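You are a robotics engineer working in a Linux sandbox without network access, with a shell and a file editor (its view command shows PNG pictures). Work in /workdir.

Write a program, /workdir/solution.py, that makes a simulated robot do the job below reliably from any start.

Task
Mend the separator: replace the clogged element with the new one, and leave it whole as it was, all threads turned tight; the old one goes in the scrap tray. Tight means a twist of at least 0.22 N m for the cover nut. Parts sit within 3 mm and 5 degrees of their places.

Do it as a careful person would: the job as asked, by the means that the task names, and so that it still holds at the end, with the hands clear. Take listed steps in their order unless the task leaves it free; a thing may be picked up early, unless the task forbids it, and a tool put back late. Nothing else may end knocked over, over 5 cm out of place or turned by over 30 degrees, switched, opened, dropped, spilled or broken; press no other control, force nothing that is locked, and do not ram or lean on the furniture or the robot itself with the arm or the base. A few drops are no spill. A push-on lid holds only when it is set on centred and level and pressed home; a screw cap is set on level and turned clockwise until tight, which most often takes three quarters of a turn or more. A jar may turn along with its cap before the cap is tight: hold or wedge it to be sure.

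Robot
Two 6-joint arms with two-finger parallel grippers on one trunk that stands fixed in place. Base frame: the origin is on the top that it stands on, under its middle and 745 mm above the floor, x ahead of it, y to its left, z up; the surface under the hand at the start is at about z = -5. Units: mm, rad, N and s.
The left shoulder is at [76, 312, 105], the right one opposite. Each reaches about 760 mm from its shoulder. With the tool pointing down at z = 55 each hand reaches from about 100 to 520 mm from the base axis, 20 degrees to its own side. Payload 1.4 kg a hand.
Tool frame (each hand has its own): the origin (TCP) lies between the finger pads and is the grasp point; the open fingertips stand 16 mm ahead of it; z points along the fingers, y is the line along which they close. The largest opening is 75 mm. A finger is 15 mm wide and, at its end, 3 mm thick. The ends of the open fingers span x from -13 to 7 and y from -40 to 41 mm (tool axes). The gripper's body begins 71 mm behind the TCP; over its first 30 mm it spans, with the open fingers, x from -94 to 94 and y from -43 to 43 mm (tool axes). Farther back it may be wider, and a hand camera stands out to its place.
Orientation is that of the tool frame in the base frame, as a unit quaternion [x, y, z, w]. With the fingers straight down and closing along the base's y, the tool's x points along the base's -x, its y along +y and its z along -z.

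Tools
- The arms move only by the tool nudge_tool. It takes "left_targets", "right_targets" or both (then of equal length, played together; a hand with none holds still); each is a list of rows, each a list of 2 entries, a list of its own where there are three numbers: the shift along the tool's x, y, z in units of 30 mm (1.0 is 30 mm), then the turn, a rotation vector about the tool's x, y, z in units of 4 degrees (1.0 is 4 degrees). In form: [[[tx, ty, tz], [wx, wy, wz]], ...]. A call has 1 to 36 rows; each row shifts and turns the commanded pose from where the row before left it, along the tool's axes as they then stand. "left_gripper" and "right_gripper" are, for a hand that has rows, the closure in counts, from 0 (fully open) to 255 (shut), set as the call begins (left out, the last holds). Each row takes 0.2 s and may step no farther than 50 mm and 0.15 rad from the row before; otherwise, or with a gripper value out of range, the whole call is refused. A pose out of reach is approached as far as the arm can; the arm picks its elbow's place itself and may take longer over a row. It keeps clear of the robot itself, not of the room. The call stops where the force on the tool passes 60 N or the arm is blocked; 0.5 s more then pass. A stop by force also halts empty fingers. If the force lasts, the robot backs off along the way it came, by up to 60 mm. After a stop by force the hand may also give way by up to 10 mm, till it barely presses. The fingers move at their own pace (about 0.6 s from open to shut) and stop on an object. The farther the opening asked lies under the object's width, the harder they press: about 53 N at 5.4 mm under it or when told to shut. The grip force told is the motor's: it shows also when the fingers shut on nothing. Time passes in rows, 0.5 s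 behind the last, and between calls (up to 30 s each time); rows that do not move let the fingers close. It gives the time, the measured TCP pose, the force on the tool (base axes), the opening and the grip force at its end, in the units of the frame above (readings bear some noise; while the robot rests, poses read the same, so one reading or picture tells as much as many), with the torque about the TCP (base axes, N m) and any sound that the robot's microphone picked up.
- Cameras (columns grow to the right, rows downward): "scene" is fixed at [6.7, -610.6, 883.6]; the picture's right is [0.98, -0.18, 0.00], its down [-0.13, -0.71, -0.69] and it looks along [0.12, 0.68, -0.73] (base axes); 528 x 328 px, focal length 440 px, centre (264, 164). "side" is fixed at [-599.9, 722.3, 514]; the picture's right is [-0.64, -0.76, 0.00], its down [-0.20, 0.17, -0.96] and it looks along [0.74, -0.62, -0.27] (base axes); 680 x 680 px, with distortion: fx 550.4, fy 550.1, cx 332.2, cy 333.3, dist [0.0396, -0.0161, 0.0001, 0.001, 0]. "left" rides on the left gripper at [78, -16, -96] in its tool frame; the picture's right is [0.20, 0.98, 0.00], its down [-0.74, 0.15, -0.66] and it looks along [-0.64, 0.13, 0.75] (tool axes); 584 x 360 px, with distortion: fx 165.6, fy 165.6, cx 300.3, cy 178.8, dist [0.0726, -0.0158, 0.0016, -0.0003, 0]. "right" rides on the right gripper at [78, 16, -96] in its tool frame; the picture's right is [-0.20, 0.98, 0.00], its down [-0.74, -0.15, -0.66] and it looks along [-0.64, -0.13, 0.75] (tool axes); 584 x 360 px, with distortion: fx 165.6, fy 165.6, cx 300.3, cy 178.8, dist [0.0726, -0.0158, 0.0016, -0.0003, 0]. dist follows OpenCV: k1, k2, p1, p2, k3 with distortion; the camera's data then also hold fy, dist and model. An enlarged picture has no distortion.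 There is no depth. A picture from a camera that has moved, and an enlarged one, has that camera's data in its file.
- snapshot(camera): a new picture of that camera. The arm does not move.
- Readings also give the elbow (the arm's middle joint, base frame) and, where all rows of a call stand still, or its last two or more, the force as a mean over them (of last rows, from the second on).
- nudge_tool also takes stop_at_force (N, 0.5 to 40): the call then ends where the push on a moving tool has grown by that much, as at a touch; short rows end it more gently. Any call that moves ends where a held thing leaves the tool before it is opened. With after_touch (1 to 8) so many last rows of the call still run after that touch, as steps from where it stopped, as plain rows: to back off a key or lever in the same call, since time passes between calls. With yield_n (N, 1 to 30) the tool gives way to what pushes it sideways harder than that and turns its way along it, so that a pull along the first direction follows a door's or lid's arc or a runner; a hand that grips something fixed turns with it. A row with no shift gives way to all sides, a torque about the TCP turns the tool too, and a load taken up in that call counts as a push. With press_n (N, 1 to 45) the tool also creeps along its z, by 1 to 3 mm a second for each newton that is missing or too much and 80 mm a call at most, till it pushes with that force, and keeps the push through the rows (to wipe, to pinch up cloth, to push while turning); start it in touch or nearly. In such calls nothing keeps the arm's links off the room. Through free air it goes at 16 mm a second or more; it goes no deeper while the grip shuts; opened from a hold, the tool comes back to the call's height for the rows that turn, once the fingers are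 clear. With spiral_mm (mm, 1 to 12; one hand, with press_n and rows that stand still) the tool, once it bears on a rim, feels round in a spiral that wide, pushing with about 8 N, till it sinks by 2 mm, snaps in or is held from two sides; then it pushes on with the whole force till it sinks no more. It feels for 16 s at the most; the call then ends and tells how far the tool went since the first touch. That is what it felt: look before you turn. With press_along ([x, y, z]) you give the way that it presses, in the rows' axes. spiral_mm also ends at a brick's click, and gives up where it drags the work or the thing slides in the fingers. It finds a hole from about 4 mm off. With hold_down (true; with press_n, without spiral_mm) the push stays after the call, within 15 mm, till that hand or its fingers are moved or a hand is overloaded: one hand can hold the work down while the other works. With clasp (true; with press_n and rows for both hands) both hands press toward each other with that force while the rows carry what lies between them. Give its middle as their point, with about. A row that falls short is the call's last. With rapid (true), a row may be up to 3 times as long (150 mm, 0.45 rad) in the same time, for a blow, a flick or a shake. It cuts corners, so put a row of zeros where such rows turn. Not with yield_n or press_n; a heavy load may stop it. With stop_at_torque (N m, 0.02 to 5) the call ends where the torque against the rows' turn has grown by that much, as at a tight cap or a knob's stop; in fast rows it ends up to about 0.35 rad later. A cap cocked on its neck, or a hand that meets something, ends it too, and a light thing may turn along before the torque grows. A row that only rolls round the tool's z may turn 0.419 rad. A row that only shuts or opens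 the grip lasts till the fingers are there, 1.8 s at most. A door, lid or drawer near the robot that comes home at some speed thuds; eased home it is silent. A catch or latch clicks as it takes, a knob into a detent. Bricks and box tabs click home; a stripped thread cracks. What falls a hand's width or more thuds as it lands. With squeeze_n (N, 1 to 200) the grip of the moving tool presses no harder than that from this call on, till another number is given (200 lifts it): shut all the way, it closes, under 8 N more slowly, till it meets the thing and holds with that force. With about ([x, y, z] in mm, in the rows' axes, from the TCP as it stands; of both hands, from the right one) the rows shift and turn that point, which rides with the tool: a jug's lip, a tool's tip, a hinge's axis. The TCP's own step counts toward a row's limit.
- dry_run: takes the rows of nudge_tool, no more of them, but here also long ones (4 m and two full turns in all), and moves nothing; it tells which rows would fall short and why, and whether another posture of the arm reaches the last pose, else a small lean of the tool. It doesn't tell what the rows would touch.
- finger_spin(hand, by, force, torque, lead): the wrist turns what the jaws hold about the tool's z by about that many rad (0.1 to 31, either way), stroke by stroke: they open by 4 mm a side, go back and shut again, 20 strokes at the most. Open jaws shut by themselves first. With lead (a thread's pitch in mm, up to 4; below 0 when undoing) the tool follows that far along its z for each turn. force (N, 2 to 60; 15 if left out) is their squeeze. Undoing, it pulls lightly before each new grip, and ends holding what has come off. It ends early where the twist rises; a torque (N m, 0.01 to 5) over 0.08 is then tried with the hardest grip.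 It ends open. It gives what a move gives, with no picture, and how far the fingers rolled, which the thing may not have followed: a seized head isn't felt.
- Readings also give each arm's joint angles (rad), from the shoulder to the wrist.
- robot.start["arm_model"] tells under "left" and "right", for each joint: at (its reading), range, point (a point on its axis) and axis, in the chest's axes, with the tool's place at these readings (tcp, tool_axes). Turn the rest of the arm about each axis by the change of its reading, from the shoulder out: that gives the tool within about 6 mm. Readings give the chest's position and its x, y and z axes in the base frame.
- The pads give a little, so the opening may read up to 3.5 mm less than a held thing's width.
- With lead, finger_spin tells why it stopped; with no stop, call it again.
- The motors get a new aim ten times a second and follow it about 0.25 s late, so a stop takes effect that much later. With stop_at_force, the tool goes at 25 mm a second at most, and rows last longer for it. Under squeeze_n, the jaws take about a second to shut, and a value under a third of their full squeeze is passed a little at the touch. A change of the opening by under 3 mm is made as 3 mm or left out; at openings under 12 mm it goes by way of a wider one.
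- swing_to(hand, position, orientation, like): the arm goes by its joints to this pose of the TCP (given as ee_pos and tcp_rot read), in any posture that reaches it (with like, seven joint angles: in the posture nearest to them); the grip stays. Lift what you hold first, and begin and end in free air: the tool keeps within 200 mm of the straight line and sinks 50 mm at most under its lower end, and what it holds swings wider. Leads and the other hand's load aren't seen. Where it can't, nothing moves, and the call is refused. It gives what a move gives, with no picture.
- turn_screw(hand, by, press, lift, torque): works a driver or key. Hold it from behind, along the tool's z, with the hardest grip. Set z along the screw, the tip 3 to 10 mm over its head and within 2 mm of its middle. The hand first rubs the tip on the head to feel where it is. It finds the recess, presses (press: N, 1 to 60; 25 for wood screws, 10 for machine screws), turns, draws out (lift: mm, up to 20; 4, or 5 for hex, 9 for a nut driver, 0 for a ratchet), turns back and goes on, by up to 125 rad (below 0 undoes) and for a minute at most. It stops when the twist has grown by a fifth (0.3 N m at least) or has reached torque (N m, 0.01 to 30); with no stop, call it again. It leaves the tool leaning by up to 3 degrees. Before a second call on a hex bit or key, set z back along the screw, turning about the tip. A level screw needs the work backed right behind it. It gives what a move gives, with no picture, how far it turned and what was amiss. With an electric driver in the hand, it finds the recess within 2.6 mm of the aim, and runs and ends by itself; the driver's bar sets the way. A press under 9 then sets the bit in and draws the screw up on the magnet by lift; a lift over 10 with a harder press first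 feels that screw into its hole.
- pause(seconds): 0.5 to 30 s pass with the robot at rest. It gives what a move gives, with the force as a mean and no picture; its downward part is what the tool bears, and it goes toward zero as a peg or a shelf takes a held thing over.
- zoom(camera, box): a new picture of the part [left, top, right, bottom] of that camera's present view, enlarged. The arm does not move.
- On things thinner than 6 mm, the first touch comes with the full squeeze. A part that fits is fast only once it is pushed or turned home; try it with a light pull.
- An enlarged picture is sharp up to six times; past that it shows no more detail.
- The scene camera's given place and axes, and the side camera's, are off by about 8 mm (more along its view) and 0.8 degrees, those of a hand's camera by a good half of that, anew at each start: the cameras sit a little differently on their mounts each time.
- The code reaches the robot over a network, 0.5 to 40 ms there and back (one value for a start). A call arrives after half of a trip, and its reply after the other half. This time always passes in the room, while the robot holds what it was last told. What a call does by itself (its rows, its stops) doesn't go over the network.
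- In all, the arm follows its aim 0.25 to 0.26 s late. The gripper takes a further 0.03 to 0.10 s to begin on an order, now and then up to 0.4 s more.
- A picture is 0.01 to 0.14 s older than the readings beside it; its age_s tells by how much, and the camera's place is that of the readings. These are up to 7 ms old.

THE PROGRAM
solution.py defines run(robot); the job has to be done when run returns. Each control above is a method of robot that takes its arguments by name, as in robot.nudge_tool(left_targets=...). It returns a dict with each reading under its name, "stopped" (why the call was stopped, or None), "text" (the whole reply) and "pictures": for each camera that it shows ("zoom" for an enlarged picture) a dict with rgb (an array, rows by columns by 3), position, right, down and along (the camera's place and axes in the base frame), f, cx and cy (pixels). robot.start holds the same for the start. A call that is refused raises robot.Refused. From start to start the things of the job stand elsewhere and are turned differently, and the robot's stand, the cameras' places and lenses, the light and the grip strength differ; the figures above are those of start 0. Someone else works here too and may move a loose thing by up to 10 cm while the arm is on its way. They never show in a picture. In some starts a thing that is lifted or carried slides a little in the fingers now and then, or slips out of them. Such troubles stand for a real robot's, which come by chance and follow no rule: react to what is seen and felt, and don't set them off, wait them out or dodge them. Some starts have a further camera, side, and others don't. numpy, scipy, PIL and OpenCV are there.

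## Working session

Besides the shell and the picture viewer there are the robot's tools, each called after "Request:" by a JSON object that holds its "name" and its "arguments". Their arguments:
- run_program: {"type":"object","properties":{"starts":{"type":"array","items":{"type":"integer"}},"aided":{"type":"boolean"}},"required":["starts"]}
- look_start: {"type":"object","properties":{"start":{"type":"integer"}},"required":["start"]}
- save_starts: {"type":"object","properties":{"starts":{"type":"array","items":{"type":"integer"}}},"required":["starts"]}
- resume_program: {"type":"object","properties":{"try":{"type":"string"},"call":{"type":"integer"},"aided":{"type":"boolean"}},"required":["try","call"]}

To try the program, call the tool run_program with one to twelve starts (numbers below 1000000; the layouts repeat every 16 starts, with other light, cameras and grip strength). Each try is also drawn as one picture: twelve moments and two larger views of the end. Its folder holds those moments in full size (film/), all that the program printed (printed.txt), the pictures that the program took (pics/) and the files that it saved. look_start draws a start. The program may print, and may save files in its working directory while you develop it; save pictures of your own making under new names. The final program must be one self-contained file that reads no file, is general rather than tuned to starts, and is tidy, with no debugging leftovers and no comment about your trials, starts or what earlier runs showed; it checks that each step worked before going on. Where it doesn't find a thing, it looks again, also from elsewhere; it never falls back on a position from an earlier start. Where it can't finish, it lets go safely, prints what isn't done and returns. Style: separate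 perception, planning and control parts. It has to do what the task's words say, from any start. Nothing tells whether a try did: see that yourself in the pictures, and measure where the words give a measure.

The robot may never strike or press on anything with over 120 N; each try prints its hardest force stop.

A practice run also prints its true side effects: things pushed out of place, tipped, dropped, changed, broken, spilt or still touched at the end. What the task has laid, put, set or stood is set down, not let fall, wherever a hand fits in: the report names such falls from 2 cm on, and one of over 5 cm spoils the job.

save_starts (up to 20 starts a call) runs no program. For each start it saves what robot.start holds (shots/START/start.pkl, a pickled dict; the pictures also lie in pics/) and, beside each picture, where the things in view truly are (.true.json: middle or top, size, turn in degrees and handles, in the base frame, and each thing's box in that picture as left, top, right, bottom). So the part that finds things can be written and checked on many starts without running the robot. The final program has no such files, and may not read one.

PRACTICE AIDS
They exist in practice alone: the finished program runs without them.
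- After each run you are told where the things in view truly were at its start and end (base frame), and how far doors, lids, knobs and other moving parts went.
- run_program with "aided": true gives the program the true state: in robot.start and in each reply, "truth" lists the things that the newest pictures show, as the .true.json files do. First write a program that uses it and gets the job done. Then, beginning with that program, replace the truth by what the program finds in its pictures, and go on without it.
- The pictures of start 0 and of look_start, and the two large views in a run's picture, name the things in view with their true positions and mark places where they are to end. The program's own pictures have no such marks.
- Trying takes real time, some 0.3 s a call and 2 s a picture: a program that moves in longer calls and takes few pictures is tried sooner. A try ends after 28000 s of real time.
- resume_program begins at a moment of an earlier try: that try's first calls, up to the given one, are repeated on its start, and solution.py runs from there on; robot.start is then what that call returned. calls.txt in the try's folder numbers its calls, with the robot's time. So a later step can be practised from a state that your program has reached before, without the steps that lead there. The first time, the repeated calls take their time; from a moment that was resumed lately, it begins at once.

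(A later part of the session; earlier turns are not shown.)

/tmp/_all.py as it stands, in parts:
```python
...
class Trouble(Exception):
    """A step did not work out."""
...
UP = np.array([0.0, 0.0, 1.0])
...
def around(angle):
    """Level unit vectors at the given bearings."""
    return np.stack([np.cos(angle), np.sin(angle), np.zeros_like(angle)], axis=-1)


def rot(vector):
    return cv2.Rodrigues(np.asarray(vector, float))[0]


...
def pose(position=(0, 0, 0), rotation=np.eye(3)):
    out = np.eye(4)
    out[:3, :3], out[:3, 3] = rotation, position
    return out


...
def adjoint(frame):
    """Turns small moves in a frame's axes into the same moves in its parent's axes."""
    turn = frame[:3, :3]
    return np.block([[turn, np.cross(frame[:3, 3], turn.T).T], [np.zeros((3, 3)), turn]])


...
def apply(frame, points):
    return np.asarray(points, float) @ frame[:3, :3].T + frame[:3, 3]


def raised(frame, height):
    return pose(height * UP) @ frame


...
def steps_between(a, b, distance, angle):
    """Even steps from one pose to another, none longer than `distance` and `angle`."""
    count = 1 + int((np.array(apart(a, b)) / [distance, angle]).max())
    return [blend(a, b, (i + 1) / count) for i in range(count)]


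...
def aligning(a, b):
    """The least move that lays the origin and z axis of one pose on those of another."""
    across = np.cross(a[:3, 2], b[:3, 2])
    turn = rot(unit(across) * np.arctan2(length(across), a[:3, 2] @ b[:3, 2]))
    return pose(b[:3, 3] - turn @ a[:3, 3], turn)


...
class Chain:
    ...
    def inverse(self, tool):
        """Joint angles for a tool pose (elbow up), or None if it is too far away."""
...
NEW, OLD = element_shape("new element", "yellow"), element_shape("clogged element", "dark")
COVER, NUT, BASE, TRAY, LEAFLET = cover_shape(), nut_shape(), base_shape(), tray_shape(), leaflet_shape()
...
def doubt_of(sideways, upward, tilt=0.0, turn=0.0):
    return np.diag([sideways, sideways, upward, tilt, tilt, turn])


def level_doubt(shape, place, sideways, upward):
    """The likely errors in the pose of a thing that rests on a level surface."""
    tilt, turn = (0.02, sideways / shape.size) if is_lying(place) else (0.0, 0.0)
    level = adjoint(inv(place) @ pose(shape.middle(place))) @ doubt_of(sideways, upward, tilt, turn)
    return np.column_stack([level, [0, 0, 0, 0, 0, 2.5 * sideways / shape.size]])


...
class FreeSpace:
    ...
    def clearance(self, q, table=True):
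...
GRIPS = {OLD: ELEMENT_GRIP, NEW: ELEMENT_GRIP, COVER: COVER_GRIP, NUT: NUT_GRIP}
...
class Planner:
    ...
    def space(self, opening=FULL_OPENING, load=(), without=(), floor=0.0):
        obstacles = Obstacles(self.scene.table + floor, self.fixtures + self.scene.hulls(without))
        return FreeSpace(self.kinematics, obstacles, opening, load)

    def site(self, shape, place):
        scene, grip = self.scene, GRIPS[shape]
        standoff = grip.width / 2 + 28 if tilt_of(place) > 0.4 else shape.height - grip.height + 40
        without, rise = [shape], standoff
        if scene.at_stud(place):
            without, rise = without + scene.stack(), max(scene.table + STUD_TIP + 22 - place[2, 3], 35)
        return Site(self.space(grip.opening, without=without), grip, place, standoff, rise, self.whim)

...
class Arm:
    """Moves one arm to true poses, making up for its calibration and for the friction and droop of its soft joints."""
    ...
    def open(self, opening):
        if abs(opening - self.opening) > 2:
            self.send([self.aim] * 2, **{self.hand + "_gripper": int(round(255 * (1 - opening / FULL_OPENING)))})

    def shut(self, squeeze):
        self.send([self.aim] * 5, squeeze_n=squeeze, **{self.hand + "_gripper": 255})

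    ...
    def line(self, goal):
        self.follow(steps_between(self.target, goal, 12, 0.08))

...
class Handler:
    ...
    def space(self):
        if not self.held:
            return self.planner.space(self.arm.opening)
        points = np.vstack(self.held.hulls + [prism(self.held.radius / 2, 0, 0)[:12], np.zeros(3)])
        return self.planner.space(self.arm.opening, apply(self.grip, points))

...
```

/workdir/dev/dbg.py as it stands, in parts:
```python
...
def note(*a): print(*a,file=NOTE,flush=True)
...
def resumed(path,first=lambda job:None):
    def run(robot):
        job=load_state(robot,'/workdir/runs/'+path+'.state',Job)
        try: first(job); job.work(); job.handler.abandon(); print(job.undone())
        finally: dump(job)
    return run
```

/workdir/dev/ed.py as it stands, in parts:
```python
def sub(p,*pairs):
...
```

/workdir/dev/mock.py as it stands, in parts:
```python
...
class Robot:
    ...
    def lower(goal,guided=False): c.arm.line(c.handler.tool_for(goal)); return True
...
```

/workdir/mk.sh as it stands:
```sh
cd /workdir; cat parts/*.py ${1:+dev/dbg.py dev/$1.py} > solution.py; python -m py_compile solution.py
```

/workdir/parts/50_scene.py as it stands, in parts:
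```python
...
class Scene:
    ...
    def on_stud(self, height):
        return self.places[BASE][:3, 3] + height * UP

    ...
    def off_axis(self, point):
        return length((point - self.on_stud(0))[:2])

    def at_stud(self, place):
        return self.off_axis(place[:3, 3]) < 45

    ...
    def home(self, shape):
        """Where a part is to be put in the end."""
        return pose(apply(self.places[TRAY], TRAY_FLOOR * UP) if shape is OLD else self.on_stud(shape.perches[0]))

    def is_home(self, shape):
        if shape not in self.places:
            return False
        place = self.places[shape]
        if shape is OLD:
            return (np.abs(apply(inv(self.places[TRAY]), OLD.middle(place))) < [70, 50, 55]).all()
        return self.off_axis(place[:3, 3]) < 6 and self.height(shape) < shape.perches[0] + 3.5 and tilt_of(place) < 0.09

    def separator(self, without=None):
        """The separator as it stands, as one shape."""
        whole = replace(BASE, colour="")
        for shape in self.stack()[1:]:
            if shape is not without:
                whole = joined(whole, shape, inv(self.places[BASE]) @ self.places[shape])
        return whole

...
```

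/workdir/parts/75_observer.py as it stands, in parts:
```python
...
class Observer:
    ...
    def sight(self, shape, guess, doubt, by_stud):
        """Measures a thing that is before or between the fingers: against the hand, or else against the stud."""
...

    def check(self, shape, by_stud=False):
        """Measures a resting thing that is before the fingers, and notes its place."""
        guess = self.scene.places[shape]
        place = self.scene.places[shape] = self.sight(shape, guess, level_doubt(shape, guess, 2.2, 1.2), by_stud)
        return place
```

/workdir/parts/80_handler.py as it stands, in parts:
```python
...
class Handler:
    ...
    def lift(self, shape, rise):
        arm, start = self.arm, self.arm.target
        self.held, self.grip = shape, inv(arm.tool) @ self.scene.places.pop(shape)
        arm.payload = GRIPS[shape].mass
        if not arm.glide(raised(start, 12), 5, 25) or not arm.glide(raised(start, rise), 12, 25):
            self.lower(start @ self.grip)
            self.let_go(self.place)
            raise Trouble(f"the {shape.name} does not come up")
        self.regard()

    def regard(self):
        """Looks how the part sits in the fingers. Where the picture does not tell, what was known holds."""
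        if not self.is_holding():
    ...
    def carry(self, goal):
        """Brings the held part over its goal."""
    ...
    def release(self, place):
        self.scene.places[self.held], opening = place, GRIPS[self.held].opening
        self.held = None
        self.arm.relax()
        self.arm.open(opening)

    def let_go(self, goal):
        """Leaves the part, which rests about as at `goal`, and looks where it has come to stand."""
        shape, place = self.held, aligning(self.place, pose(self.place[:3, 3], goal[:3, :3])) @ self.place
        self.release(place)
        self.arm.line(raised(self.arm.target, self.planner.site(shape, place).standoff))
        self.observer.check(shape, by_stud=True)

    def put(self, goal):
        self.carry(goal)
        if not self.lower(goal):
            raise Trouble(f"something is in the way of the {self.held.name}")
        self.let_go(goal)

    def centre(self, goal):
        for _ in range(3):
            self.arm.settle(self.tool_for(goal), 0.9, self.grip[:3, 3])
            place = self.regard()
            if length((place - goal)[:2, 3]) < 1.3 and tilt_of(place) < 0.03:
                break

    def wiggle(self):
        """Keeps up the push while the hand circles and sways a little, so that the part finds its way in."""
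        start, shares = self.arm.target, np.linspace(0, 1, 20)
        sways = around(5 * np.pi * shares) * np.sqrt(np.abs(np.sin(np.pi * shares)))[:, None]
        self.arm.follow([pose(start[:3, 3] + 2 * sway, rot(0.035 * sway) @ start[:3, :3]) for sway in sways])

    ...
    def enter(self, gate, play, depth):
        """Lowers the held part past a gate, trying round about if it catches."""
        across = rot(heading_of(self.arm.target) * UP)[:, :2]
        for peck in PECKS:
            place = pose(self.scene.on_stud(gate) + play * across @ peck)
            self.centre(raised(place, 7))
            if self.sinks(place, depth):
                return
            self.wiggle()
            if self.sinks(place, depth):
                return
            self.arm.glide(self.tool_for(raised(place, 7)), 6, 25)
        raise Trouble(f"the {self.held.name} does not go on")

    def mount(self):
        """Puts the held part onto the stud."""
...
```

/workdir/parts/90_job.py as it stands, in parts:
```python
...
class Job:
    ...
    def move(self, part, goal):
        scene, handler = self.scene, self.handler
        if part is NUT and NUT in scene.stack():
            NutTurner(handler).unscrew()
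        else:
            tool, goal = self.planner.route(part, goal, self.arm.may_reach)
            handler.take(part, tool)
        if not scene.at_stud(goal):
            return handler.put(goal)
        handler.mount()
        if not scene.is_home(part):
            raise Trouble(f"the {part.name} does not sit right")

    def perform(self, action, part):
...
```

```bash
cd /workdir && cp -r parts parts_v5 && cat > dev/_e.py <<'E'
from ed import sub
sub('parts/50_scene.py','shape.perches[0] + 3.5','shape.perches[0] + 2.5',
'''    def separator(self''','''    def note(self, shape, place):
        """Notes where a thing was seen. On its seat a part stands more exactly than it can be measured."""
        self.places[shape] = place
        if shape in (NEW, COVER) and self.is_home(shape):
            self.places[shape] = self.home(shape)

    def separator(self''')
sub('parts/75_observer.py',('    def check(self',None),'''    def check(self, shape):
        """Measures a resting thing that is before the fingers, and notes its place."""
        guess = self.scene.places[shape]
        self.scene.places[shape] = self.sight(shape, guess, level_doubt(shape, guess, 2.2, 1.2), by_stud=False)
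        return self.scene.places[shape]

    def check_seat(self, shape):
        """Makes sure that a part which was left on the stud sits right."""
        scene = self.scene
        guess = aligning(scene.places[shape], scene.home(shape)) @ scene.places[shape]
        doubt = adjoint(pose(GRIPS[shape].height * UP)) @ doubt_of(0.7, 3, 0.025, 0.2)
        scene.note(shape, self.sight(shape, guess, doubt, by_stud=True))
        if not scene.is_home(shape):
            raise Trouble(f"the {shape.name} does not sit right")


''')
sub('parts/80_handler.py',('    def let_go(self','    def put('),'''    def let_go(self, goal):
        """Leaves the part, which rests about as at `goal`, and lifts the hand off it."""
        shape, place = self.held, aligning(self.place, pose(self.place[:3, 3], goal[:3, :3])) @ self.place
        self.release(place)
        self.arm.line(raised(self.arm.target, self.planner.site(shape, place).standoff))

''',
('    def put(self','    def centre('),'''    def put(self, goal):
        shape = self.held
        self.carry(goal)
        if not self.lower(goal):
            raise Trouble(f"something is in the way of the {shape.name}")
        self.let_go(goal)
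        self.observer.check(shape)

''',
'''    def wiggle(self):''','''    def centre_foot(self):
        """Swings the cover about its neck, which the stud holds, till its foot is over the bowl."""
        for _ in range(3):
            foot, neck = apply(self.place, [0 * UP, COVER.height * UP])
            if self.scene.off_axis(foot) < 1.5:
                break
            turn = rot(np.cross(UP, foot - self.scene.on_stud(0)) / COVER.height)
            self.arm.line(pose(neck - turn @ neck, turn) @ self.arm.tool)
            self.regard()

    def wiggle(self):''',
'''            self.regard()
        if not self.lower(pose(''','''            self.regard()
        if shape is COVER:
            self.centre_foot()
        if not self.lower(pose(''',
'''        self.wiggle()
        self.let_go(goal)
''','''        self.wiggle()
        self.let_go(goal)
        self.observer.check_seat(shape)
''')
sub('parts/90_job.py','''        if not scene.at_stud(goal):
            return handler.put(goal)
        handler.mount()
        if not scene.is_home(part):
            raise Trouble(f"the {part.name} does not sit right")
''','''        if scene.at_stud(goal):
            handler.mount()
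        else:
            handler.put(goal)
''')
E
(cd dev; python _e.py); cat > dev/e11.py <<'E'
run=resumed('023_start210/c317')
_next=next_step
def next_step(scene): 
    s=_next(scene); return None if s[1] is NUT else s
E
sh mk.sh e11; grep -n "^ *31[5-9]" runs/023_start210/calls.txt | cut -c1-100; cat dev/mock.py
```

```text
315:315 526.8 s nudge_tool
316:316 527.5 s nudge_tool
317:317 528.2 s nudge_tool
318:318 528.3 s zoom
319:319 529.6 s nudge_tool
"""planning check with a perfect robot: mock.py MODE SEED [layouts]; MODE nominal|moved|cover|new|old|nut90|nut50|nut180"""
import lib,traceback
from lib import *
class Robot:
    class Refused(Exception): pass
    def __init__(s,n):
        s.start=pickle.load(open(f'/workdir/shots/{n}/start.pkl','rb')); s.r={k:v for k,v in s.start.items() if k!='pictures'}; s.r['stopped']=None; s.T={h:read_pose(s.start,h) for h in SIDE}; s.t=0; s.calls=0; s.dry=0
    def rep(s):
        s.calls+=1
        for h,T in s.T.items(): s.r[h+'_ee_pos']=T[:3,3].copy(); s.r[h+'_tcp_rot']=Rotation.from_matrix(T[:3,:3]).as_quat()
        return dict(s.r)
    def nudge_tool(s,**o):
        s.r['stopped']=None
        for h in SIDE:
            for t,w in o.get(h+'_targets',[]): s.T[h]=s.T[h]@small_pose(np.r_[np.array(t)*30,np.radians(w)*4]); s.t+=.2
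            if h+'_gripper' in o:
                g=o[h+'_gripper']; s.r[h+'_gripper_width']=75*(1-g/255) if g<255 else min((length(apply(p,GRIPS[k].height*UP)-s.job.arm.tool[:3,3]),GRIPS[k].width) for k,p in s.job.scene.places.items() if k in GRIPS)[1]
        s.t+=.5; s.r['right_ft_torque']=[0,0,.7]
        if 'stop_at_torque' in o and s.job.scene.height(NUT)<155.5: s.r['stopped']='torque'
        return s.rep()
    def swing_to(s,hand,position,orientation,like=None): s.T[hand]=pose(position,Rotation.from_quat(orientation).as_matrix()); return s.rep()
    def dry_run(s,**o): s.dry+=1; return {'text':''}
def layout(n):
    T={t['name']:t for f in glob.glob(f'/workdir/shots/{n}/pics/*.true.json') for t in json.load(open(f))['things']}
    P={SHAPES[k]:true_pose(t) for k,t in T.items() if k in SHAPES}; P[BASE]=raised(P[COVER],-43); P[OLD]=P[COVER].copy(); P[NUT]=raised(P[BASE],156); return P
def make(n,seed=0):
    R=Robot(n); c=R.job=Job(R); rng=np.random.default_rng(seed*100+n)
    c.raise_arms(); c.arm.sweep(np.array(SURVEY[-1]))
    if seed: c.arm.kinematics.set_errors(np.r_[np.radians(rng.normal(size=6)*[0,.7,.7,2,2,2]),np.zeros(8)])
    sh=pose(np.r_[rng.normal(size=2)*6*(seed>0),0]); c.scene.places={k:sh@p for k,p in layout(n).items()}
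    c.observer.sight=lambda shape,guess,doubt,by_stud:guess.copy(); c.observer.locate=lambda shape:True; c.arm.look=lambda p=None:1
    def lower(goal,guided=False): c.arm.line(c.handler.tool_for(goal)); return True
    c.handler.lower=lower
    return R,c,rng
def displace(c,rng,shape,tilt,dist):
    S=c.scene; ob=c.planner.space(without=[shape]).obstacles
    while True:
        p=shape.resting(np.r_[S.places[shape][:2,3],S.table]+rng.uniform(*dist)*around(rng.uniform(0,7)),tilt,rng.uniform(0,7))
        if ob.distance(apply(p,np.vstack(shape.hulls))).min()>6 and p[0,3]>-60: S.places[shape]=p; return p
MODES=dict(nominal=None,moved=(NEW,0,(50,100)),cover=(COVER,90,(40,150)),new=(NEW,90,(40,150)),old=(OLD,90,(100,200)),nut90=(NUT,90,(0,150)),nut50=(NUT,50,(0,150)),nut180=(NUT,180,(0,150)))
def trial(a):
    mode,n,seed=a; R,c,rng=make(n,seed); t=time.process_time(); out=[f'{n}/{seed}']; S=c.scene; H=c.handler; M=MODES[mode]
    lift=H.lift; let=H.let_go
    def desc(shape):
        T=c.arm.tool; sp=c.planner.space(GRIPS[shape].opening,without=S.stack()+[shape]); q=c.arm.angles
        return '%d/%d c%d j%.2f'%(np.degrees(np.arctan2(-T[2,0],-T[2,2])),np.degrees(wrap(heading_of(T)-bearing(T[:3,3]-arm_base('right')))),max(-99,min(99,sp.clearance(q,False))),sp.joint_room(q))
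    H.lift=lambda shape,rise:(out.append('| '+shape.name[:3]+' '+desc(shape)),lift(shape,rise))
    H.let_go=lambda g:(out.append('> '+desc(H.held)),let(g))
    try:
        if M:
            for part in (NUT,COVER): S.places[part]=c.planner.parking(part)
            for part in (OLD,NEW,COVER,NUT):
                if part is M[0]: break
                S.places[part]=S.home(part)
            p=displace(c,rng,*M); out.append('%s ax%d v%d/%d'%(p[:2,3].round(),np.degrees(wrap(bearing(p[:3,2])-bearing(p[:3,3]-arm_base('right')))),len(c.observer.look_round(M[0].middle(p),140+M[0].size,4)),len(c.observer.look_round(M[0].middle(p),20+M[0].size,3))))
        for _ in range(4 if M else 9):
            step=next_step(S)
            if step is None or M and S.is_home(M[0]): break
            c.perform(*step)
        else: out.append('LOOP')
    except Trouble as e: out.append('TROUBLE '+str(e)+' '+'/'.join(f.name for f in traceback.extract_tb(e.__traceback__)[2:]))
    return ' '.join(out)+' t%d cpu%.0f'%(R.t,time.process_time()-t)
if __name__=='__main__':
    from multiprocessing import Pool
    for r in Pool(2).imap(trial,[(sys.argv[1],n,int(s)) for s in sys.argv[2].split(',') for n in (map(int,sys.argv[3:]) if sys.argv[3:] else range(16))]): print(r)
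```

```bash
cd /workdir && grep -E " 56[12]\.[0-9] s" runs/023_start210/calls.txt; awk '{print $4}' runs/023_start210/calls.txt | sort | uniq -c; cat >> dev/dbg.py <<'E'
_may=Arm.may_reach
def may_reach(self,tool): CALLS[0]+=1; return _may(self,tool)
Arm.may_reach=may_reach
E
sh mk.sh e11
```

```text
356 561.7 s nudge_tool
357 561.7 s zoom
358 562.3 s dry_run
359 562.3 s dry_run
360 562.4 s dry_run
361 562.4 s dry_run
362 562.5 s dry_run
363 562.5 s dry_run
364 562.6 s dry_run
365 562.6 s dry_run
366 562.7 s dry_run
367 562.7 s dry_run
     81 dry_run
    722 nudge_tool
      8 swing_to
    138 zoom
```

Request:
{"name": "resume_program", "arguments": {"try": "023_start210", "call": 357, "aided": true}}

```text
start 210: the program ran to its end; ended at 626 s after 79 calls; force stops 0; side effects: none; picture: runs/024_start210/film.png
truly, at the start (base frame, mm): new element middle [186.0, -398.0, 35.0], turned 110.0 degrees; filter cover middle [236.0, -196.0, 93.0], turned -47.0 degrees; cover nut middle [236.0, -196.0, 162.0], turned 144.0 degrees; clogged element middle [236.0, -196.0, 78.0], turned -47.0 degrees; scrap top [422.0, -350.0, -2.0], turned -47.0 degrees; scrap tray middle [422.0, -350.0, 12.0], turned -47.0 degrees; leaflet middle [335.0, 66.0, 127.0], turned -39.0 degrees; steel spacer bar middle [800.0, 430.0, 160.0], turned 133.0 degrees
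truly, at the end (base frame, mm): new element middle [236.0, -195.0, 78.0], turned -161.0 degrees; filter cover middle [236.0, -195.0, 93.0], turned -38.0 degrees; cover nut middle [149.0, -20.0, 6.0], turned -14.0 degrees; clogged element middle [426.0, -350.0, 39.0], turned -32.0 degrees; scrap top [422.0, -350.0, -2.0], turned -47.0 degrees; leaflet middle [335.0, 66.0, 127.0], turned -39.0 degrees; scrap tray middle [422.0, -350.0, 12.0], turned -47.0 degrees
truly, parts that move: torque wrench head turns from -1 (shut) to 4 (open) degrees: 0 at the start, 0 to 0 on the way, 0 at the end
['the cover nut is not in its place', 'the nut is not tight']
```

```bash
cd /workdir && cat runs/024_start210/note.txt | cut -c1-150; cd dev; python t42.py | tail -1
```

```text
STEP bring home filter cover
STATE c317 call 317 561.7
TRUE new element None [ 236. -195.   78.] tilt 0 568.9
TRUE filter cover None [ 496. -206.   50.] tilt 0 568.9
TRUE cover nut None [149. -20.   6.] tilt 0 568.9
TRUE clogged element None [ 426. -350.   39.] tilt 0 568.9
TRUE scrap tray None [ 422. -350.   12.] tilt 0 568.9
TRUE leaflet None [335.  66. 127.] tilt 0 568.9
0 filter  r [259.2  -9.9  -1.4] [0. 0.] d [-0.   0.  -0.8] s0.51 59.8 568.9
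1 filter  r [259.4 -10.6  -1.3] [0. 0.] d [ 0.2 -0.7  0.1] s0.57 59.8 570.5
2 filter  r [259.9 -11.   44.2] [0.5 0.1] d [ 0.4 -1.   0.2] s0.55 34.9 578.3
3 separat r [-0.5  0.3 -0.5] [ 0. -0.] d [-0.5  0.3 -0.5] s0.08 34.9 585.0
4 filter  r [  1.9   0.5 192.9] [-0.5 -0.2] d [ 0.2 -0.3 -0.3] s0.52 34.9 585.0
5 separat r [1.5 0.  0.3] [ 0. -0.] d [1.5 0.  0.3] s0.34 34.9 590.9
6 filter  r [ -2.6  -0.3 131.6] [ 0.4 -0. ] d [-1.7  0.3  0. ] s0.52 34.9 590.9
7 separat r [1.4 0.3 0.5] [ 0. -0.] d [1.4 0.3 0.5] s0.35 34.9 593.0
8 filter  r [  0.   -0.2 132. ] [ 0.  -0.1] d [ 0.6 -0.7 -0.3] s0.50 34.9 593.0
9 separat r [ 0.8 -0.8  1.4] [ 0. -0.] d [ 0.8 -0.8  1.4] s0.45 34.9 598.2
10 filter  r [  0.1   1.8 114.7] [-0.  -0.2] d [ 0.3  1.  -0.5] s0.48 34.9 598.2
11 separat r [ 0.3 -0.4  1.3] [ 0. -0.] d [ 0.3 -0.4  1.3] s0.51 34.9 602.4
12 filter  r [ 0.  -0.4 82.9] [-0.4  0.1] d [ 0.6  0.4 -0.5] s0.48 34.9 602.4
13 separat r [ 0.3 -0.8  1.4] [ 0. -0.] d [ 0.3 -0.8  1.4] s0.50 34.9 607.4
14 filter  r [-0.1 -0.1 67.8] [-0.3 -0.1] d [-0.1 -0.3  0.3] s0.47 34.9 607.4
TRUE filter cover [ 236. -196.  119.] [ 236. -195.   93.] tilt 0 623.6
15 separat r [ 0.5 -0.5 -0.4] [ 0. -0.] d [ 0.5 -0.5 -0.4] s0.46 59.8 623.6
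16 filter  r [ 0.8 -0.7 41.8] [-0.6  0.5] d [ 0.8 -0.7 -1.2] s0.49 59.8 623.6
rss 121 cpu 6.453550048
210 L48 pre [-0.1 -0.4][-0.4  0.2] post [-0.1 -0. ][-0.3 -0. ] miss [ 0.2 -0.2  0.5] true [-255.   52.  112.] 0 | end 40.4 seen 41.8 s0.49 true 86.0 86.0
```

```bash
cd /workdir && cat > dev/e12.py <<'E'
# sabotage: drops parts after the lift
PLAN=[]; RNG=[]
_lift=Handler.lift
def lift(self,shape,rise):
    arm=self.arm
    if not RNG:
        RNG.append(np.random.default_rng(int(abs(sum(arm.robot.start['right_ee_pos']))*10)))
        opts=OPTS; PLAN.extend(opts[i] for i in RNG[0].choice(len(opts),COUNT,replace=False,p=np.array(PROB)/sum(PROB))); note('TROUBLE PLAN',[(s.name,b) for s,b in PLAN])
    key=(shape,bool(self.scene.at_stud(self.scene.places[shape]))); _lift(self,shape,rise)
    if key in PLAN:
        PLAN.remove(key); sp=self.space(); T0=arm.target; rng=RNG[0]
        for k in range(300):
            d=around(rng.uniform(0,7)); T=pose(T0[:3,3]+(20*d if key[1] else 0),rot(np.cross(UP,d)*(0 if key[1] else 1.2 if shape is NUT else .75)*(1-k/400))@T0[:3,:3])
            if all(sp.clearance(arm.kinematics.true.inverse(x))>6 for x in steps_between(T0,T,10,.1)): break
        note('TROUBLE DROP',shape.name,k); arm.line(T); arm.open(75); arm.shut(20); self.regard()
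Handler.lift=lift
OPTS=[(NUT,True),(NEW,False),(COVER,False),(NUT,False)]; PROB=[1,3,2,1]; COUNT=2
E
sh mk.sh e12
```

```text
(no output)
```

Request:
{"name": "run_program", "arguments": {"starts": [304,305,306,307,309,310,311,312,314,319], "aided": true}}

```text
start 304: the program ran to its end; ended at 1544 s after 880 calls; force stops 0; side effects: none; picture: runs/025_start304/film.png
truly, at the start (base frame, mm): new element middle [28.0, -112.0, 36.0], turned 161.0 degrees; filter cover middle [127.0, 111.0, 94.0], turned -83.0 degrees; cover nut middle [127.0, 111.0, 164.0], turned -174.0 degrees; clogged element middle [127.0, 111.0, 79.0], turned -83.0 degrees; scrap top [187.0, -123.0, -1.0], turned -83.0 degrees; scrap tray middle [187.0, -123.0, 12.0], turned -83.0 degrees; leaflet middle [394.0, 237.0, 127.0], turned -68.0 degrees; click torque wrench handle middle [783.0, -220.0, 290.0], turned to -0.0 degrees (shut 0.0, open 8.0)
truly, at the end (base frame, mm): 
truly, parts that move: click torque wrench handle turns from 0 (shut) to 8 (open) degrees: -0 at the start, -0 to -0 on the way, -0 at the end; torque wrench head turns from -1 (shut) to 4 (open) degrees: 0 at the start, 0 to 0 on the way, 0 at the end
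Setback: the new element has slipped out
Setback: no way to move the new element
Setback: the filter cover has slipped out
The separator is mended.

start 305: the program ran to its end; ended at 1321 s after 714 calls; force stops 0; side effects: none; picture: runs/025_start305/film.png
truly, at the start (base frame, mm): new element middle [37.0, -106.0, 33.0], turned 125.0 degrees; filter cover middle [181.0, 64.0, 91.0], turned -90.0 degrees; cover nut middle [181.0, 64.0, 159.0], turned -90.0 degrees; clogged element middle [181.0, 64.0, 76.0], turned -90.0 degrees; scrap top [212.0, -176.0, -4.0], turned -90.0 degrees; scrap tray middle [212.0, -176.0, 9.0], turned -90.0 degrees; leaflet middle [456.0, 87.0, 124.0], turned -85.0 degrees
truly, at the end (base frame, mm): new element middle [181.0, 65.0, 76.0], turned 123.0 degrees; filter cover middle [181.0, 64.0, 91.0], turned -132.0 degrees; cover nut middle [181.0, 64.0, 159.0], turned 7.0 degrees; clogged element middle [216.0, -171.0, 37.0], turned -156.0 degrees; scrap top [212.0, -176.0, -4.0], turned -90.0 degrees; scrap tray middle [212.0, -176.0, 9.0], turned -90.0 degrees; leaflet middle [456.0, 87.0, 124.0], turned -85.0 degrees
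truly, parts that move: torque wrench head turns from -1 (shut) to 4 (open) degrees: 0 at the start, 0 to 0 on the way, 0 at the end; click torque wrench handle turns from 0 (shut) to 8 (open) degrees: -0 at the start, -0 to -0 on the way, -0 at the end
Setback: the cover nut has slipped out
Setback: the filter cover has slipped out
The separator is mended.

start 306: the program ran to its end; ended at 3285 s after 1270 calls; force stops 0; side effects: none; picture: runs/025_start306/film.png
truly, at the start (base frame, mm): new element middle [186.0, -398.0, 35.0], turned 110.0 degrees; filter cover middle [236.0, -196.0, 93.0], turned -47.0 degrees; cover nut middle [236.0, -196.0, 162.0], turned 144.0 degrees; clogged element middle [236.0, -196.0, 78.0], turned -47.0 degrees; scrap top [422.0, -350.0, -2.0], turned -47.0 degrees; scrap tray middle [422.0, -350.0, 12.0], turned -47.0 degrees; leaflet middle [335.0, 66.0, 127.0], turned -39.0 degrees; steel spacer bar middle [800.0, 430.0, 160.0], turned 133.0 degrees
truly, at the end (base frame, mm): new element middle [236.0, -195.0, 78.0], turned 128.0 degrees; filter cover middle [237.0, -196.0, 93.0], turned -63.0 degrees; cover nut middle [900.0, -255.0, 6.0], turned 148.0 degrees; clogged element middle [426.0, -349.0, 39.0], turned -42.0 degrees; scrap top [422.0, -350.0, -2.0], turned -47.0 degrees; scrap tray middle [422.0, -350.0, 12.0], turned -47.0 degrees; leaflet middle [335.0, 66.0, 127.0], turned -39.0 degrees
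truly, parts that move: torque wrench head turns from -1 (shut) to 4 (open) degrees: 0 at the start, 0 to 0 on the way, 0 at the end; click torque wrench handle turns from 0 (shut) to 8 (open) degrees: -0 at the start, -0 to -0 on the way, -0 at the end
Setback: the cover nut has slipped out
Setback: the cover nut is not to be found
Setback: the new element has slipped out
Setback: stopped in row 1 (right hand): the held thing left the tool; the commanded pose is now the measured one
Setback: no way to move the cover nut
Setback: the cover nut is not to be found
Setback: the cover nut is not to be found
Setback: no way to move the cover nut
Setback: no way to move the cover nut
Setback: no way to move the cover nut
Not done: the cover nut is not in its place; the nut is not tight

start 307: the program ran to its end; ended at 1369 s after 798 calls; force stops 0; side effects: none; picture: runs/025_start307/film.png
truly, at the start (base frame, mm): new element middle [51.0, -136.0, 35.0], turned 173.0 degrees; filter cover middle [191.0, 119.0, 93.0], turned -94.0 degrees; cover nut middle [191.0, 119.0, 161.0], turned -94.0 degrees; clogged element middle [191.0, 119.0, 78.0], turned -94.0 degrees; scrap top [204.0, -122.0, -2.0], turned -94.0 degrees; leaflet middle [433.0, 275.0, 127.0], turned -94.0 degrees; scrap tray middle [204.0, -122.0, 12.0], turned -94.0 degrees; click torque wrench handle middle [772.0, -332.0, 289.0], turned to -0.0 degrees (shut 0.0, open 8.0)
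truly, at the end (base frame, mm): new element middle [190.0, 120.0, 78.0], turned -151.0 degrees; filter cover middle [190.0, 119.0, 93.0], turned -77.0 degrees; cover nut middle [191.0, 119.0, 161.0], turned -161.0 degrees; clogged element middle [208.0, -117.0, 39.0], turned -118.0 degrees; scrap top [205.0, -122.0, -2.0], turned -94.0 degrees; scrap tray middle [205.0, -122.0, 12.0], turned -94.0 degrees; leaflet middle [433.0, 275.0, 127.0], turned -94.0 degrees
truly, parts that move: click torque wrench handle turns from 0 (shut) to 8 (open) degrees: -0 at the start, -0 to -0 on the way, -0 at the end; torque wrench head turns from -1 (shut) to 4 (open) degrees: 0 at the start, 0 to 0 on the way, 0 at the end
Setback: the new element has slipped out
Setback: the filter cover has slipped out
The separator is mended.

start 309: the program ran to its end; ended at 1309 s after 585 calls; force stops 0; side effects: none; picture: runs/025_start309/film.png
truly, at the start (base frame, mm): new element middle [63.0, -151.0, 41.0], turned -11.0 degrees; filter cover middle [178.0, 53.0, 99.0], turned -86.0 degrees; cover nut middle [178.0, 53.0, 168.0], turned 97.0 degrees; clogged element middle [178.0, 53.0, 84.0], turned -86.0 degrees; scrap top [223.0, -185.0, 4.0], turned -86.0 degrees; scrap tray middle [223.0, -185.0, 17.0], turned -86.0 degrees; leaflet middle [391.0, 144.0, 133.0], turned -87.0 degrees; click torque wrench handle middle [813.0, -318.0, 295.0], turned to -0.0 degrees (shut 0.0, open 8.0)
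truly, at the end (base frame, mm): new element middle [178.0, 53.0, 84.0], turned 15.0 degrees; filter cover middle [421.0, -177.0, 42.0], turned -83.0 degrees; cover nut middle [260.0, 26.0, 12.0], turned -89.0 degrees; clogged element middle [222.0, -184.0, 45.0], turned 167.0 degrees; scrap tray middle [223.0, -185.0, 17.0], turned -87.0 degrees; leaflet middle [392.0, 145.0, 133.0], turned -87.0 degrees
truly, parts that move: click torque wrench handle turns from 0 (shut) to 8 (open) degrees: -0 at the start, -0 to -0 on the way, -0 at the end; torque wrench head turns from -1 (shut) to 4 (open) degrees: 0 at the start, 0 to 0 on the way, 0 at the end
Setback: the cover nut has slipped out
Setback: the filter cover has slipped out
Setback: no way to move the filter cover
Setback: no way to move the filter cover
Setback: no way to move the filter cover
Setback: no way to move the filter cover
Setback: no way to move the filter cover
Not done: the filter cover is not in its place; the cover nut is not in its place; the nut is not tight

start 310: the program ran to its end; ended at 1305 s after 789 calls; force stops 0; side effects: none; picture: runs/025_start310/film.png
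truly, at the start (base frame, mm): new element middle [63.0, -140.0, 37.0], turned 92.0 degrees; filter cover middle [142.0, 41.0, 95.0], turned -79.0 degrees; cover nut middle [142.0, 41.0, 164.0], turned 17.0 degrees; clogged element middle [142.0, 41.0, 80.0], turned -79.0 degrees; scrap top [217.0, -189.0, 0.0], turned -79.0 degrees; scrap tray middle [217.0, -189.0, 14.0], turned -79.0 degrees; leaflet middle [388.0, 128.0, 129.0], turned -73.0 degrees
truly, at the end (base frame, mm): new element middle [142.0, 41.0, 80.0], turned 136.0 degrees; filter cover middle [143.0, 40.0, 95.0], turned -45.0 degrees; cover nut middle [142.0, 41.0, 163.0], turned -69.0 degrees; clogged element middle [218.0, -189.0, 41.0], turned -74.0 degrees; scrap top [217.0, -189.0, 0.0], turned -79.0 degrees; scrap tray middle [217.0, -189.0, 14.0], turned -79.0 degrees; leaflet middle [388.0, 128.0, 129.0], turned -73.0 degrees
truly, parts that move: click torque wrench handle turns from 0 (shut) to 8 (open) degrees: -0 at the start, -0 to -0 on the way, -0 at the end; torque wrench head turns from -1 (shut) to 4 (open) degrees: 0 at the start, 0 to 0 on the way, 0 at the end
Setback: the new element has slipped out
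Setback: the filter cover has slipped out
The separator is mended.

start 311: the program ran to its end; ended at 2307 s after 1040 calls; force stops 0; side effects: none; picture: runs/025_start311/film.png
truly, at the start (base frame, mm): new element middle [49.0, -132.0, 39.0], turned -135.0 degrees; filter cover middle [198.0, 85.0, 97.0], turned -95.0 degrees; cover nut middle [198.0, 85.0, 168.0], turned -155.0 degrees; clogged element middle [198.0, 85.0, 82.0], turned -95.0 degrees; scrap top [206.0, -156.0, 2.0], turned -95.0 degrees; leaflet middle [434.0, 96.0, 131.0], turned -93.0 degrees; scrap tray middle [206.0, -156.0, 16.0], turned -95.0 degrees; click torque wrench handle middle [767.0, -380.0, 293.0], turned to -0.0 degrees (shut 0.0, open 8.0)
truly, at the end (base frame, mm): new element middle [198.0, 86.0, 82.0], turned -142.0 degrees; filter cover middle [188.0, 230.0, 54.0], turned 107.0 degrees; cover nut middle [198.0, 85.0, 165.0], turned -123.0 degrees; clogged element middle [194.0, -154.0, 43.0], turned -78.0 degrees; scrap top [197.0, -163.0, 2.0], turned -90.0 degrees; scrap tray middle [197.0, -163.0, 16.0], turned -90.0 degrees; leaflet middle [434.0, 96.0, 131.0], turned -93.0 degrees
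truly, parts that move: click torque wrench handle turns from 0 (shut) to 8 (open) degrees: -0 at the start, -0 to -0 on the way, -0 at the end; torque wrench head turns from -1 (shut) to 4 (open) degrees: 0 at the start, 0 to 0 on the way, 0 at the end
Setback: the new element is not where it should be
Setback: the new element has slipped out
Setback: the filter cover has slipped out
Setback: no way to move the filter cover
Setback: the fingers missed the filter cover
Setback: no way to move the filter cover
The separator is mended.

start 312: the program ran to its end; ended at 1994 s after 785 calls; force stops 0; side effects: ff element on the floor; picture: runs/025_start312/film.png
truly, at the start (base frame, mm): new element middle [46.0, -148.0, 37.0], turned 124.0 degrees; filter cover middle [178.0, -41.0, 95.0], turned -78.0 degrees; cover nut middle [178.0, -41.0, 165.0], turned 56.0 degrees; clogged element middle [178.0, -41.0, 80.0], turned -78.0 degrees; scrap top [255.0, -270.0, 0.0], turned -78.0 degrees; scrap tray middle [255.0, -270.0, 14.0], turned -78.0 degrees; leaflet middle [452.0, 132.0, 129.0], turned -70.0 degrees
truly, at the end (base frame, mm): new element middle [-36.0, -63.0, -715.0], turned -99.0 degrees; filter cover middle [210.0, 175.0, 52.0], turned -73.0 degrees; cover nut middle [331.0, -65.0, 8.0], turned 7.0 degrees; clogged element middle [259.0, -267.0, 41.0], turned -172.0 degrees; scrap top [255.0, -270.0, 0.0], turned -78.0 degrees; scrap tray middle [255.0, -270.0, 14.0], turned -78.0 degrees; leaflet middle [452.0, 132.0, 129.0], turned -70.0 degrees
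truly, parts that move: click torque wrench handle turns from 0 (shut) to 8 (open) degrees: -0 at the start, -0 to -0 on the way, -0 at the end; torque wrench head turns from -1 (shut) to 4 (open) degrees: 0 at the start, 0 to 0 on the way, 0 at the end
Setback: the new element has slipped out
Setback: the new element is not to be found
Setback: the new element is not to be found
Setback: the new element is not to be found
Setback: the new element is not to be found
Setback: the new element is not where it should be
Not done: the new element is not in its place; the filter cover is not in its place; the cover nut is not in its place; the nut is not tight

start 314: the program ran to its end; ended at 1542 s after 842 calls; force stops 0; side effects: none; picture: runs/025_start314/film.png
truly, at the start (base frame, mm): new element middle [68.0, -134.0, 39.0], turned -18.0 degrees; filter cover middle [145.0, 131.0, 97.0], turned -82.0 degrees; cover nut middle [145.0, 131.0, 165.0], turned -82.0 degrees; clogged element middle [145.0, 131.0, 82.0], turned -82.0 degrees; scrap top [210.0, -103.0, 2.0], turned -82.0 degrees; leaflet middle [367.0, 373.0, 130.0], turned -76.0 degrees; scrap tray middle [210.0, -103.0, 15.0], turned -82.0 degrees
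truly, at the end (base frame, mm): new element middle [145.0, 131.0, 82.0], turned 52.0 degrees; filter cover middle [146.0, 130.0, 97.0], turned -55.0 degrees; cover nut middle [145.0, 131.0, 165.0], turned -165.0 degrees; clogged element middle [213.0, -99.0, 43.0], turned -114.0 degrees; scrap top [210.0, -103.0, 2.0], turned -82.0 degrees; scrap tray middle [210.0, -103.0, 15.0], turned -82.0 degrees; leaflet middle [367.0, 373.0, 130.0], turned -76.0 degrees
truly, parts that move: click torque wrench handle turns from 0 (shut) to 8 (open) degrees: -0 at the start, -0 to -0 on the way, -0 at the end; torque wrench head turns from -1 (shut) to 4 (open) degrees: 0 at the start, 0 to 0 on the way, 0 at the end
Setback: the new element has slipped out
Setback: the filter cover is not where it should be
Setback: the filter cover has slipped out
The separator is mended.

start 319: the program ran to its end; ended at 1251 s after 584 calls; force stops 0; side effects: none; picture: runs/025_start319/film.png
truly, at the start (base frame, mm): new element middle [65.0, -135.0, 32.0], turned 126.0 degrees; filter cover middle [180.0, -66.0, 90.0], turned -89.0 degrees; cover nut middle [180.0, -66.0, 158.0], turned -89.0 degrees; clogged element middle [180.0, -66.0, 75.0], turned -89.0 degrees; scrap top [214.0, -306.0, -5.0], turned -89.0 degrees; scrap tray middle [214.0, -306.0, 8.0], turned -89.0 degrees; leaflet middle [382.0, 168.0, 123.0], turned -92.0 degrees; torque wrench head middle [793.0, -219.0, 286.0], turned to 0.0 degrees (shut -1.0, open 4.0)
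truly, at the end (base frame, mm): new element middle [180.0, -66.0, 75.0], turned 136.0 degrees; filter cover middle [112.0, 147.0, 33.0], turned 26.0 degrees; cover nut middle [386.0, -132.0, 3.0], turned -31.0 degrees; clogged element middle [219.0, -305.0, 36.0], turned 164.0 degrees; scrap top [214.0, -306.0, -5.0], turned -89.0 degrees; scrap tray middle [214.0, -306.0, 8.0], turned -89.0 degrees; leaflet middle [382.0, 168.0, 123.0], turned -92.0 degrees
truly, parts that move: torque wrench head turns from -1 (shut) to 4 (open) degrees: 0 at the start, 0 to 0 on the way, 0 at the end; click torque wrench handle turns from 0 (shut) to 8 (open) degrees: -0 at the start, -0 to -0 on the way, -0 at the end
Setback: the filter cover has slipped out
Setback: no way to move the filter cover
Setback: no way to move the filter cover
Setback: no way to move the filter cover
Setback: no way to move the filter cover
Setback: no way to move the filter cover
Not done: the filter cover is not in its place; the cover nut is not in its place; the nut is not tight
```

```bash
cd /workdir; for s in 311 309 319 304; do echo == $s; grep -E "STEP|RECOVER|TROUBLE|TRUE|STOP" runs/025_start$s/note.txt | grep -v None | cut -c1-170; done
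```

```text
== 311
STEP park cover nut
TROUBLE PLAN [('new element', False), ('filter cover', False)]
TRUE cover nut [ 393. -245.   55.] [ 400. -243.   10.] tilt 0 360.6
STEP park filter cover
TRUE filter cover [212. 255. 114.] [200. 254.  54.] tilt 0 407.8
STEP bring home clogged element
TRUE clogged element [ 204. -158.  104.] [ 209. -153.   43.] tilt 0 452.4
STEP bring home new element
TRUE new element [  49. -132.   39.] [ 15. -92.  39.] tilt 0 459.2
TROUBLE the new element is not where it should be call 279 ['work', 'perform', 'perform', 'move', 'take', 'check', 'sight']
RECOVER
STEP bring home new element
TROUBLE DROP new element 1
TROUBLE the new element has slipped out call 374 ['work', 'perform', 'perform', 'move', 'take', 'lift', 'regard']
RECOVER
TRUE new element [ 16. -92. 103.] [ 50. -76.  39.] tilt 0 693.6
STEP bring home new element
TRUE new element [198.  85. 157.] [198.  86.  82.] tilt 0 891.8
STEP bring home filter cover
TROUBLE DROP filter cover 0
TROUBLE the filter cover has slipped out call 531 ['work', 'perform', 'perform', 'move', 'take', 'lift', 'regard']
RECOVER
TRUE filter cover [200. 254. 101.] [188. 230.  54.] tilt 180 934.7
TROUBLE no free way for the arm call 596 ['recover', 'recover', 'locate', 'leads', 'tour', 'travel', 'path']
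STEP bring home filter cover
TROUBLE no way to move the filter cover call 650 ['run', 'run', 'work', 'perform', 'perform', 'move', 'route']
RECOVER
STEP bring home filter cover
TROUBLE the fingers missed the filter cover call 706 ['run', 'work', 'perform', 'perform', 'move', 'take', 'grasp']
RECOVER
TRUE clogged element [ 210. -152.   43.] [ 194. -154.   43.] tilt 0 1433.9
TRUE scrap tray [ 206. -155.   16.] [ 197. -163.   16.] tilt 0 1433.9
TROUBLE no free way for the arm call 759 ['recover', 'recover', 'locate', 'leads', 'tour', 'travel', 'path']
STEP bring home filter cover
TROUBLE no way to move the filter cover call 822 ['run', 'run', 'work', 'perform', 'perform', 'move', 'route']
RECOVER
STEP bring home cover nut
STEP tighten cover nut
TROUBLE stopped in row 16 (right hand): the torque grew by the amount asked; the commanded pose is now the measured one call 1008 ['tighten', 'run_down', 'swing', 'follow
STOP 1008 2238.9 stopped in row 16 (right hand): the torque grew by the amount asked; the commanded pose is ['send', 'follow', 'swing', 'run_down', 'tighten', 'perform', 
== 309
STEP park cover nut
TROUBLE PLAN [('filter cover', False), ('cover nut', True)]
TROUBLE DROP cover nut 0
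TROUBLE the cover nut has slipped out call 147 ['work', 'perform', 'perform', 'move', 'unscrew', 'lift', 'regard']
RECOVER
TRUE cover nut [178.  52. 205.] [260.  26.  12.] tilt 0 402.9
STEP park filter cover
TRUE filter cover [ 401. -196.  105.] [ 401. -195.   56.] tilt 0 613.6
STEP bring home clogged element
TRUE clogged element [ 220. -188.  105.] [ 222. -184.   45.] tilt 0 665.6
STEP bring home new element
TRUE new element [178.  52. 162.] [178.  53.  84.] tilt 0 735.4
STEP bring home filter cover
TROUBLE DROP filter cover 0
TROUBLE the filter cover has slipped out call 413 ['work', 'perform', 'perform', 'move', 'take', 'lift', 'regard']
RECOVER
TRUE filter cover [ 401. -195.  101.] [ 421. -177.   42.] tilt 90 774.5
STEP bring home filter cover
TROUBLE no way to move the filter cover call 452 ['run', 'run', 'work', 'perform', 'perform', 'move', 'route']
RECOVER
STEP bring home filter cover
TROUBLE no way to move the filter cover call 489 ['run', 'run', 'work', 'perform', 'perform', 'move', 'route']
RECOVER
STEP bring home filter cover
TROUBLE no way to move the filter cover call 522 ['run', 'run', 'work', 'perform', 'perform', 'move', 'route']
RECOVER
STEP bring home filter cover
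TROUBLE no way to move the filter cover call 552 ['run', 'run', 'work', 'perform', 'perform', 'move', 'route']
RECOVER
STEP bring home filter cover
TROUBLE no way to move the filter cover call 584 ['run', 'run', 'work', 'perform', 'perform', 'move', 'route']
== 319
STEP park cover nut
TROUBLE PLAN [('filter cover', False), ('cover nut', False)]
TRUE cover nut [ 380. -133.   50.] [ 386. -132.    3.] tilt 0 419.9
STEP park filter cover
TRUE filter cover [188. 127.  97.] [190. 125.  47.] tilt 0 462.1
STEP bring home clogged element
TRUE clogged element [ 213. -305.  100.] [ 219. -305.   36.] tilt 0 508.6
STEP bring home new element
TRUE new element [181. -67. 150.] [180. -66.  75.] tilt 0 572.2
STEP bring home filter cover
TROUBLE DROP filter cover 1
TROUBLE the filter cover has slipped out call 383 ['work', 'perform', 'perform', 'move', 'take', 'lift', 'regard']
RECOVER
TRUE filter cover [190. 125.  93.] [112. 147.  33.] tilt 90 610.9
STEP bring home filter cover
TROUBLE no way to move the filter cover call 443 ['run', 'run', 'work', 'perform', 'perform', 'move', 'route']
RECOVER
STEP bring home filter cover
TROUBLE no way to move the filter cover call 479 ['run', 'run', 'work', 'perform', 'perform', 'move', 'route']
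RECOVER
STEP bring home filter cover
TROUBLE no way to move the filter cover call 512 ['run', 'run', 'work', 'perform', 'perform', 'move', 'route']
RECOVER
STEP bring home filter cover
TROUBLE no way to move the filter cover call 547 ['run', 'run', 'work', 'perform', 'perform', 'move', 'route']
RECOVER
STEP bring home filter cover
TROUBLE no way to move the filter cover call 583 ['run', 'run', 'work', 'perform', 'perform', 'move', 'route']
== 304
STEP park cover nut
TROUBLE PLAN [('new element', False), ('filter cover', False)]
TRUE cover nut [388. -96.  53.] [394. -93.   7.] tilt 0 379.1
STEP park filter cover
TRUE filter cover [281.  54.  97.] [283.  56.  51.] tilt 0 424.7
STEP bring home clogged element
TRUE clogged element [ 185. -126.  100.] [ 188. -121.   40.] tilt 0 479.4
STEP bring home new element
TROUBLE DROP new element 0
TROUBLE the new element has slipped out call 312 ['work', 'perform', 'perform', 'move', 'take', 'lift', 'regard']
RECOVER
TRUE new element [  26. -112.   99.] [ 36. -96.  24.] tilt 90 518.1
STEP bring home new element
TROUBLE no way to move the new element call 358 ['run', 'run', 'work', 'perform', 'perform', 'move', 'route']
RECOVER
STEP bring home new element
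STEP bring home filter cover
TROUBLE DROP filter cover 0
TROUBLE the filter cover has slipped out call 533 ['work', 'perform', 'perform', 'move', 'take', 'lift', 'regard']
RECOVER
STEP bring home filter cover
STEP bring home cover nut
STEP tighten cover nut
TROUBLE stopped in row 12 (right hand): the torque grew by the amount asked; the commanded pose is now the measured one call 837 ['tighten', 'run_down', 'swing', 'follow'
STOP 837 1466.4 stopped in row 12 (right hand): the torque grew by the amount asked; the commanded pose is ['send', 'follow', 'swing', 'run_down', 'tighten', 'perform', '
```

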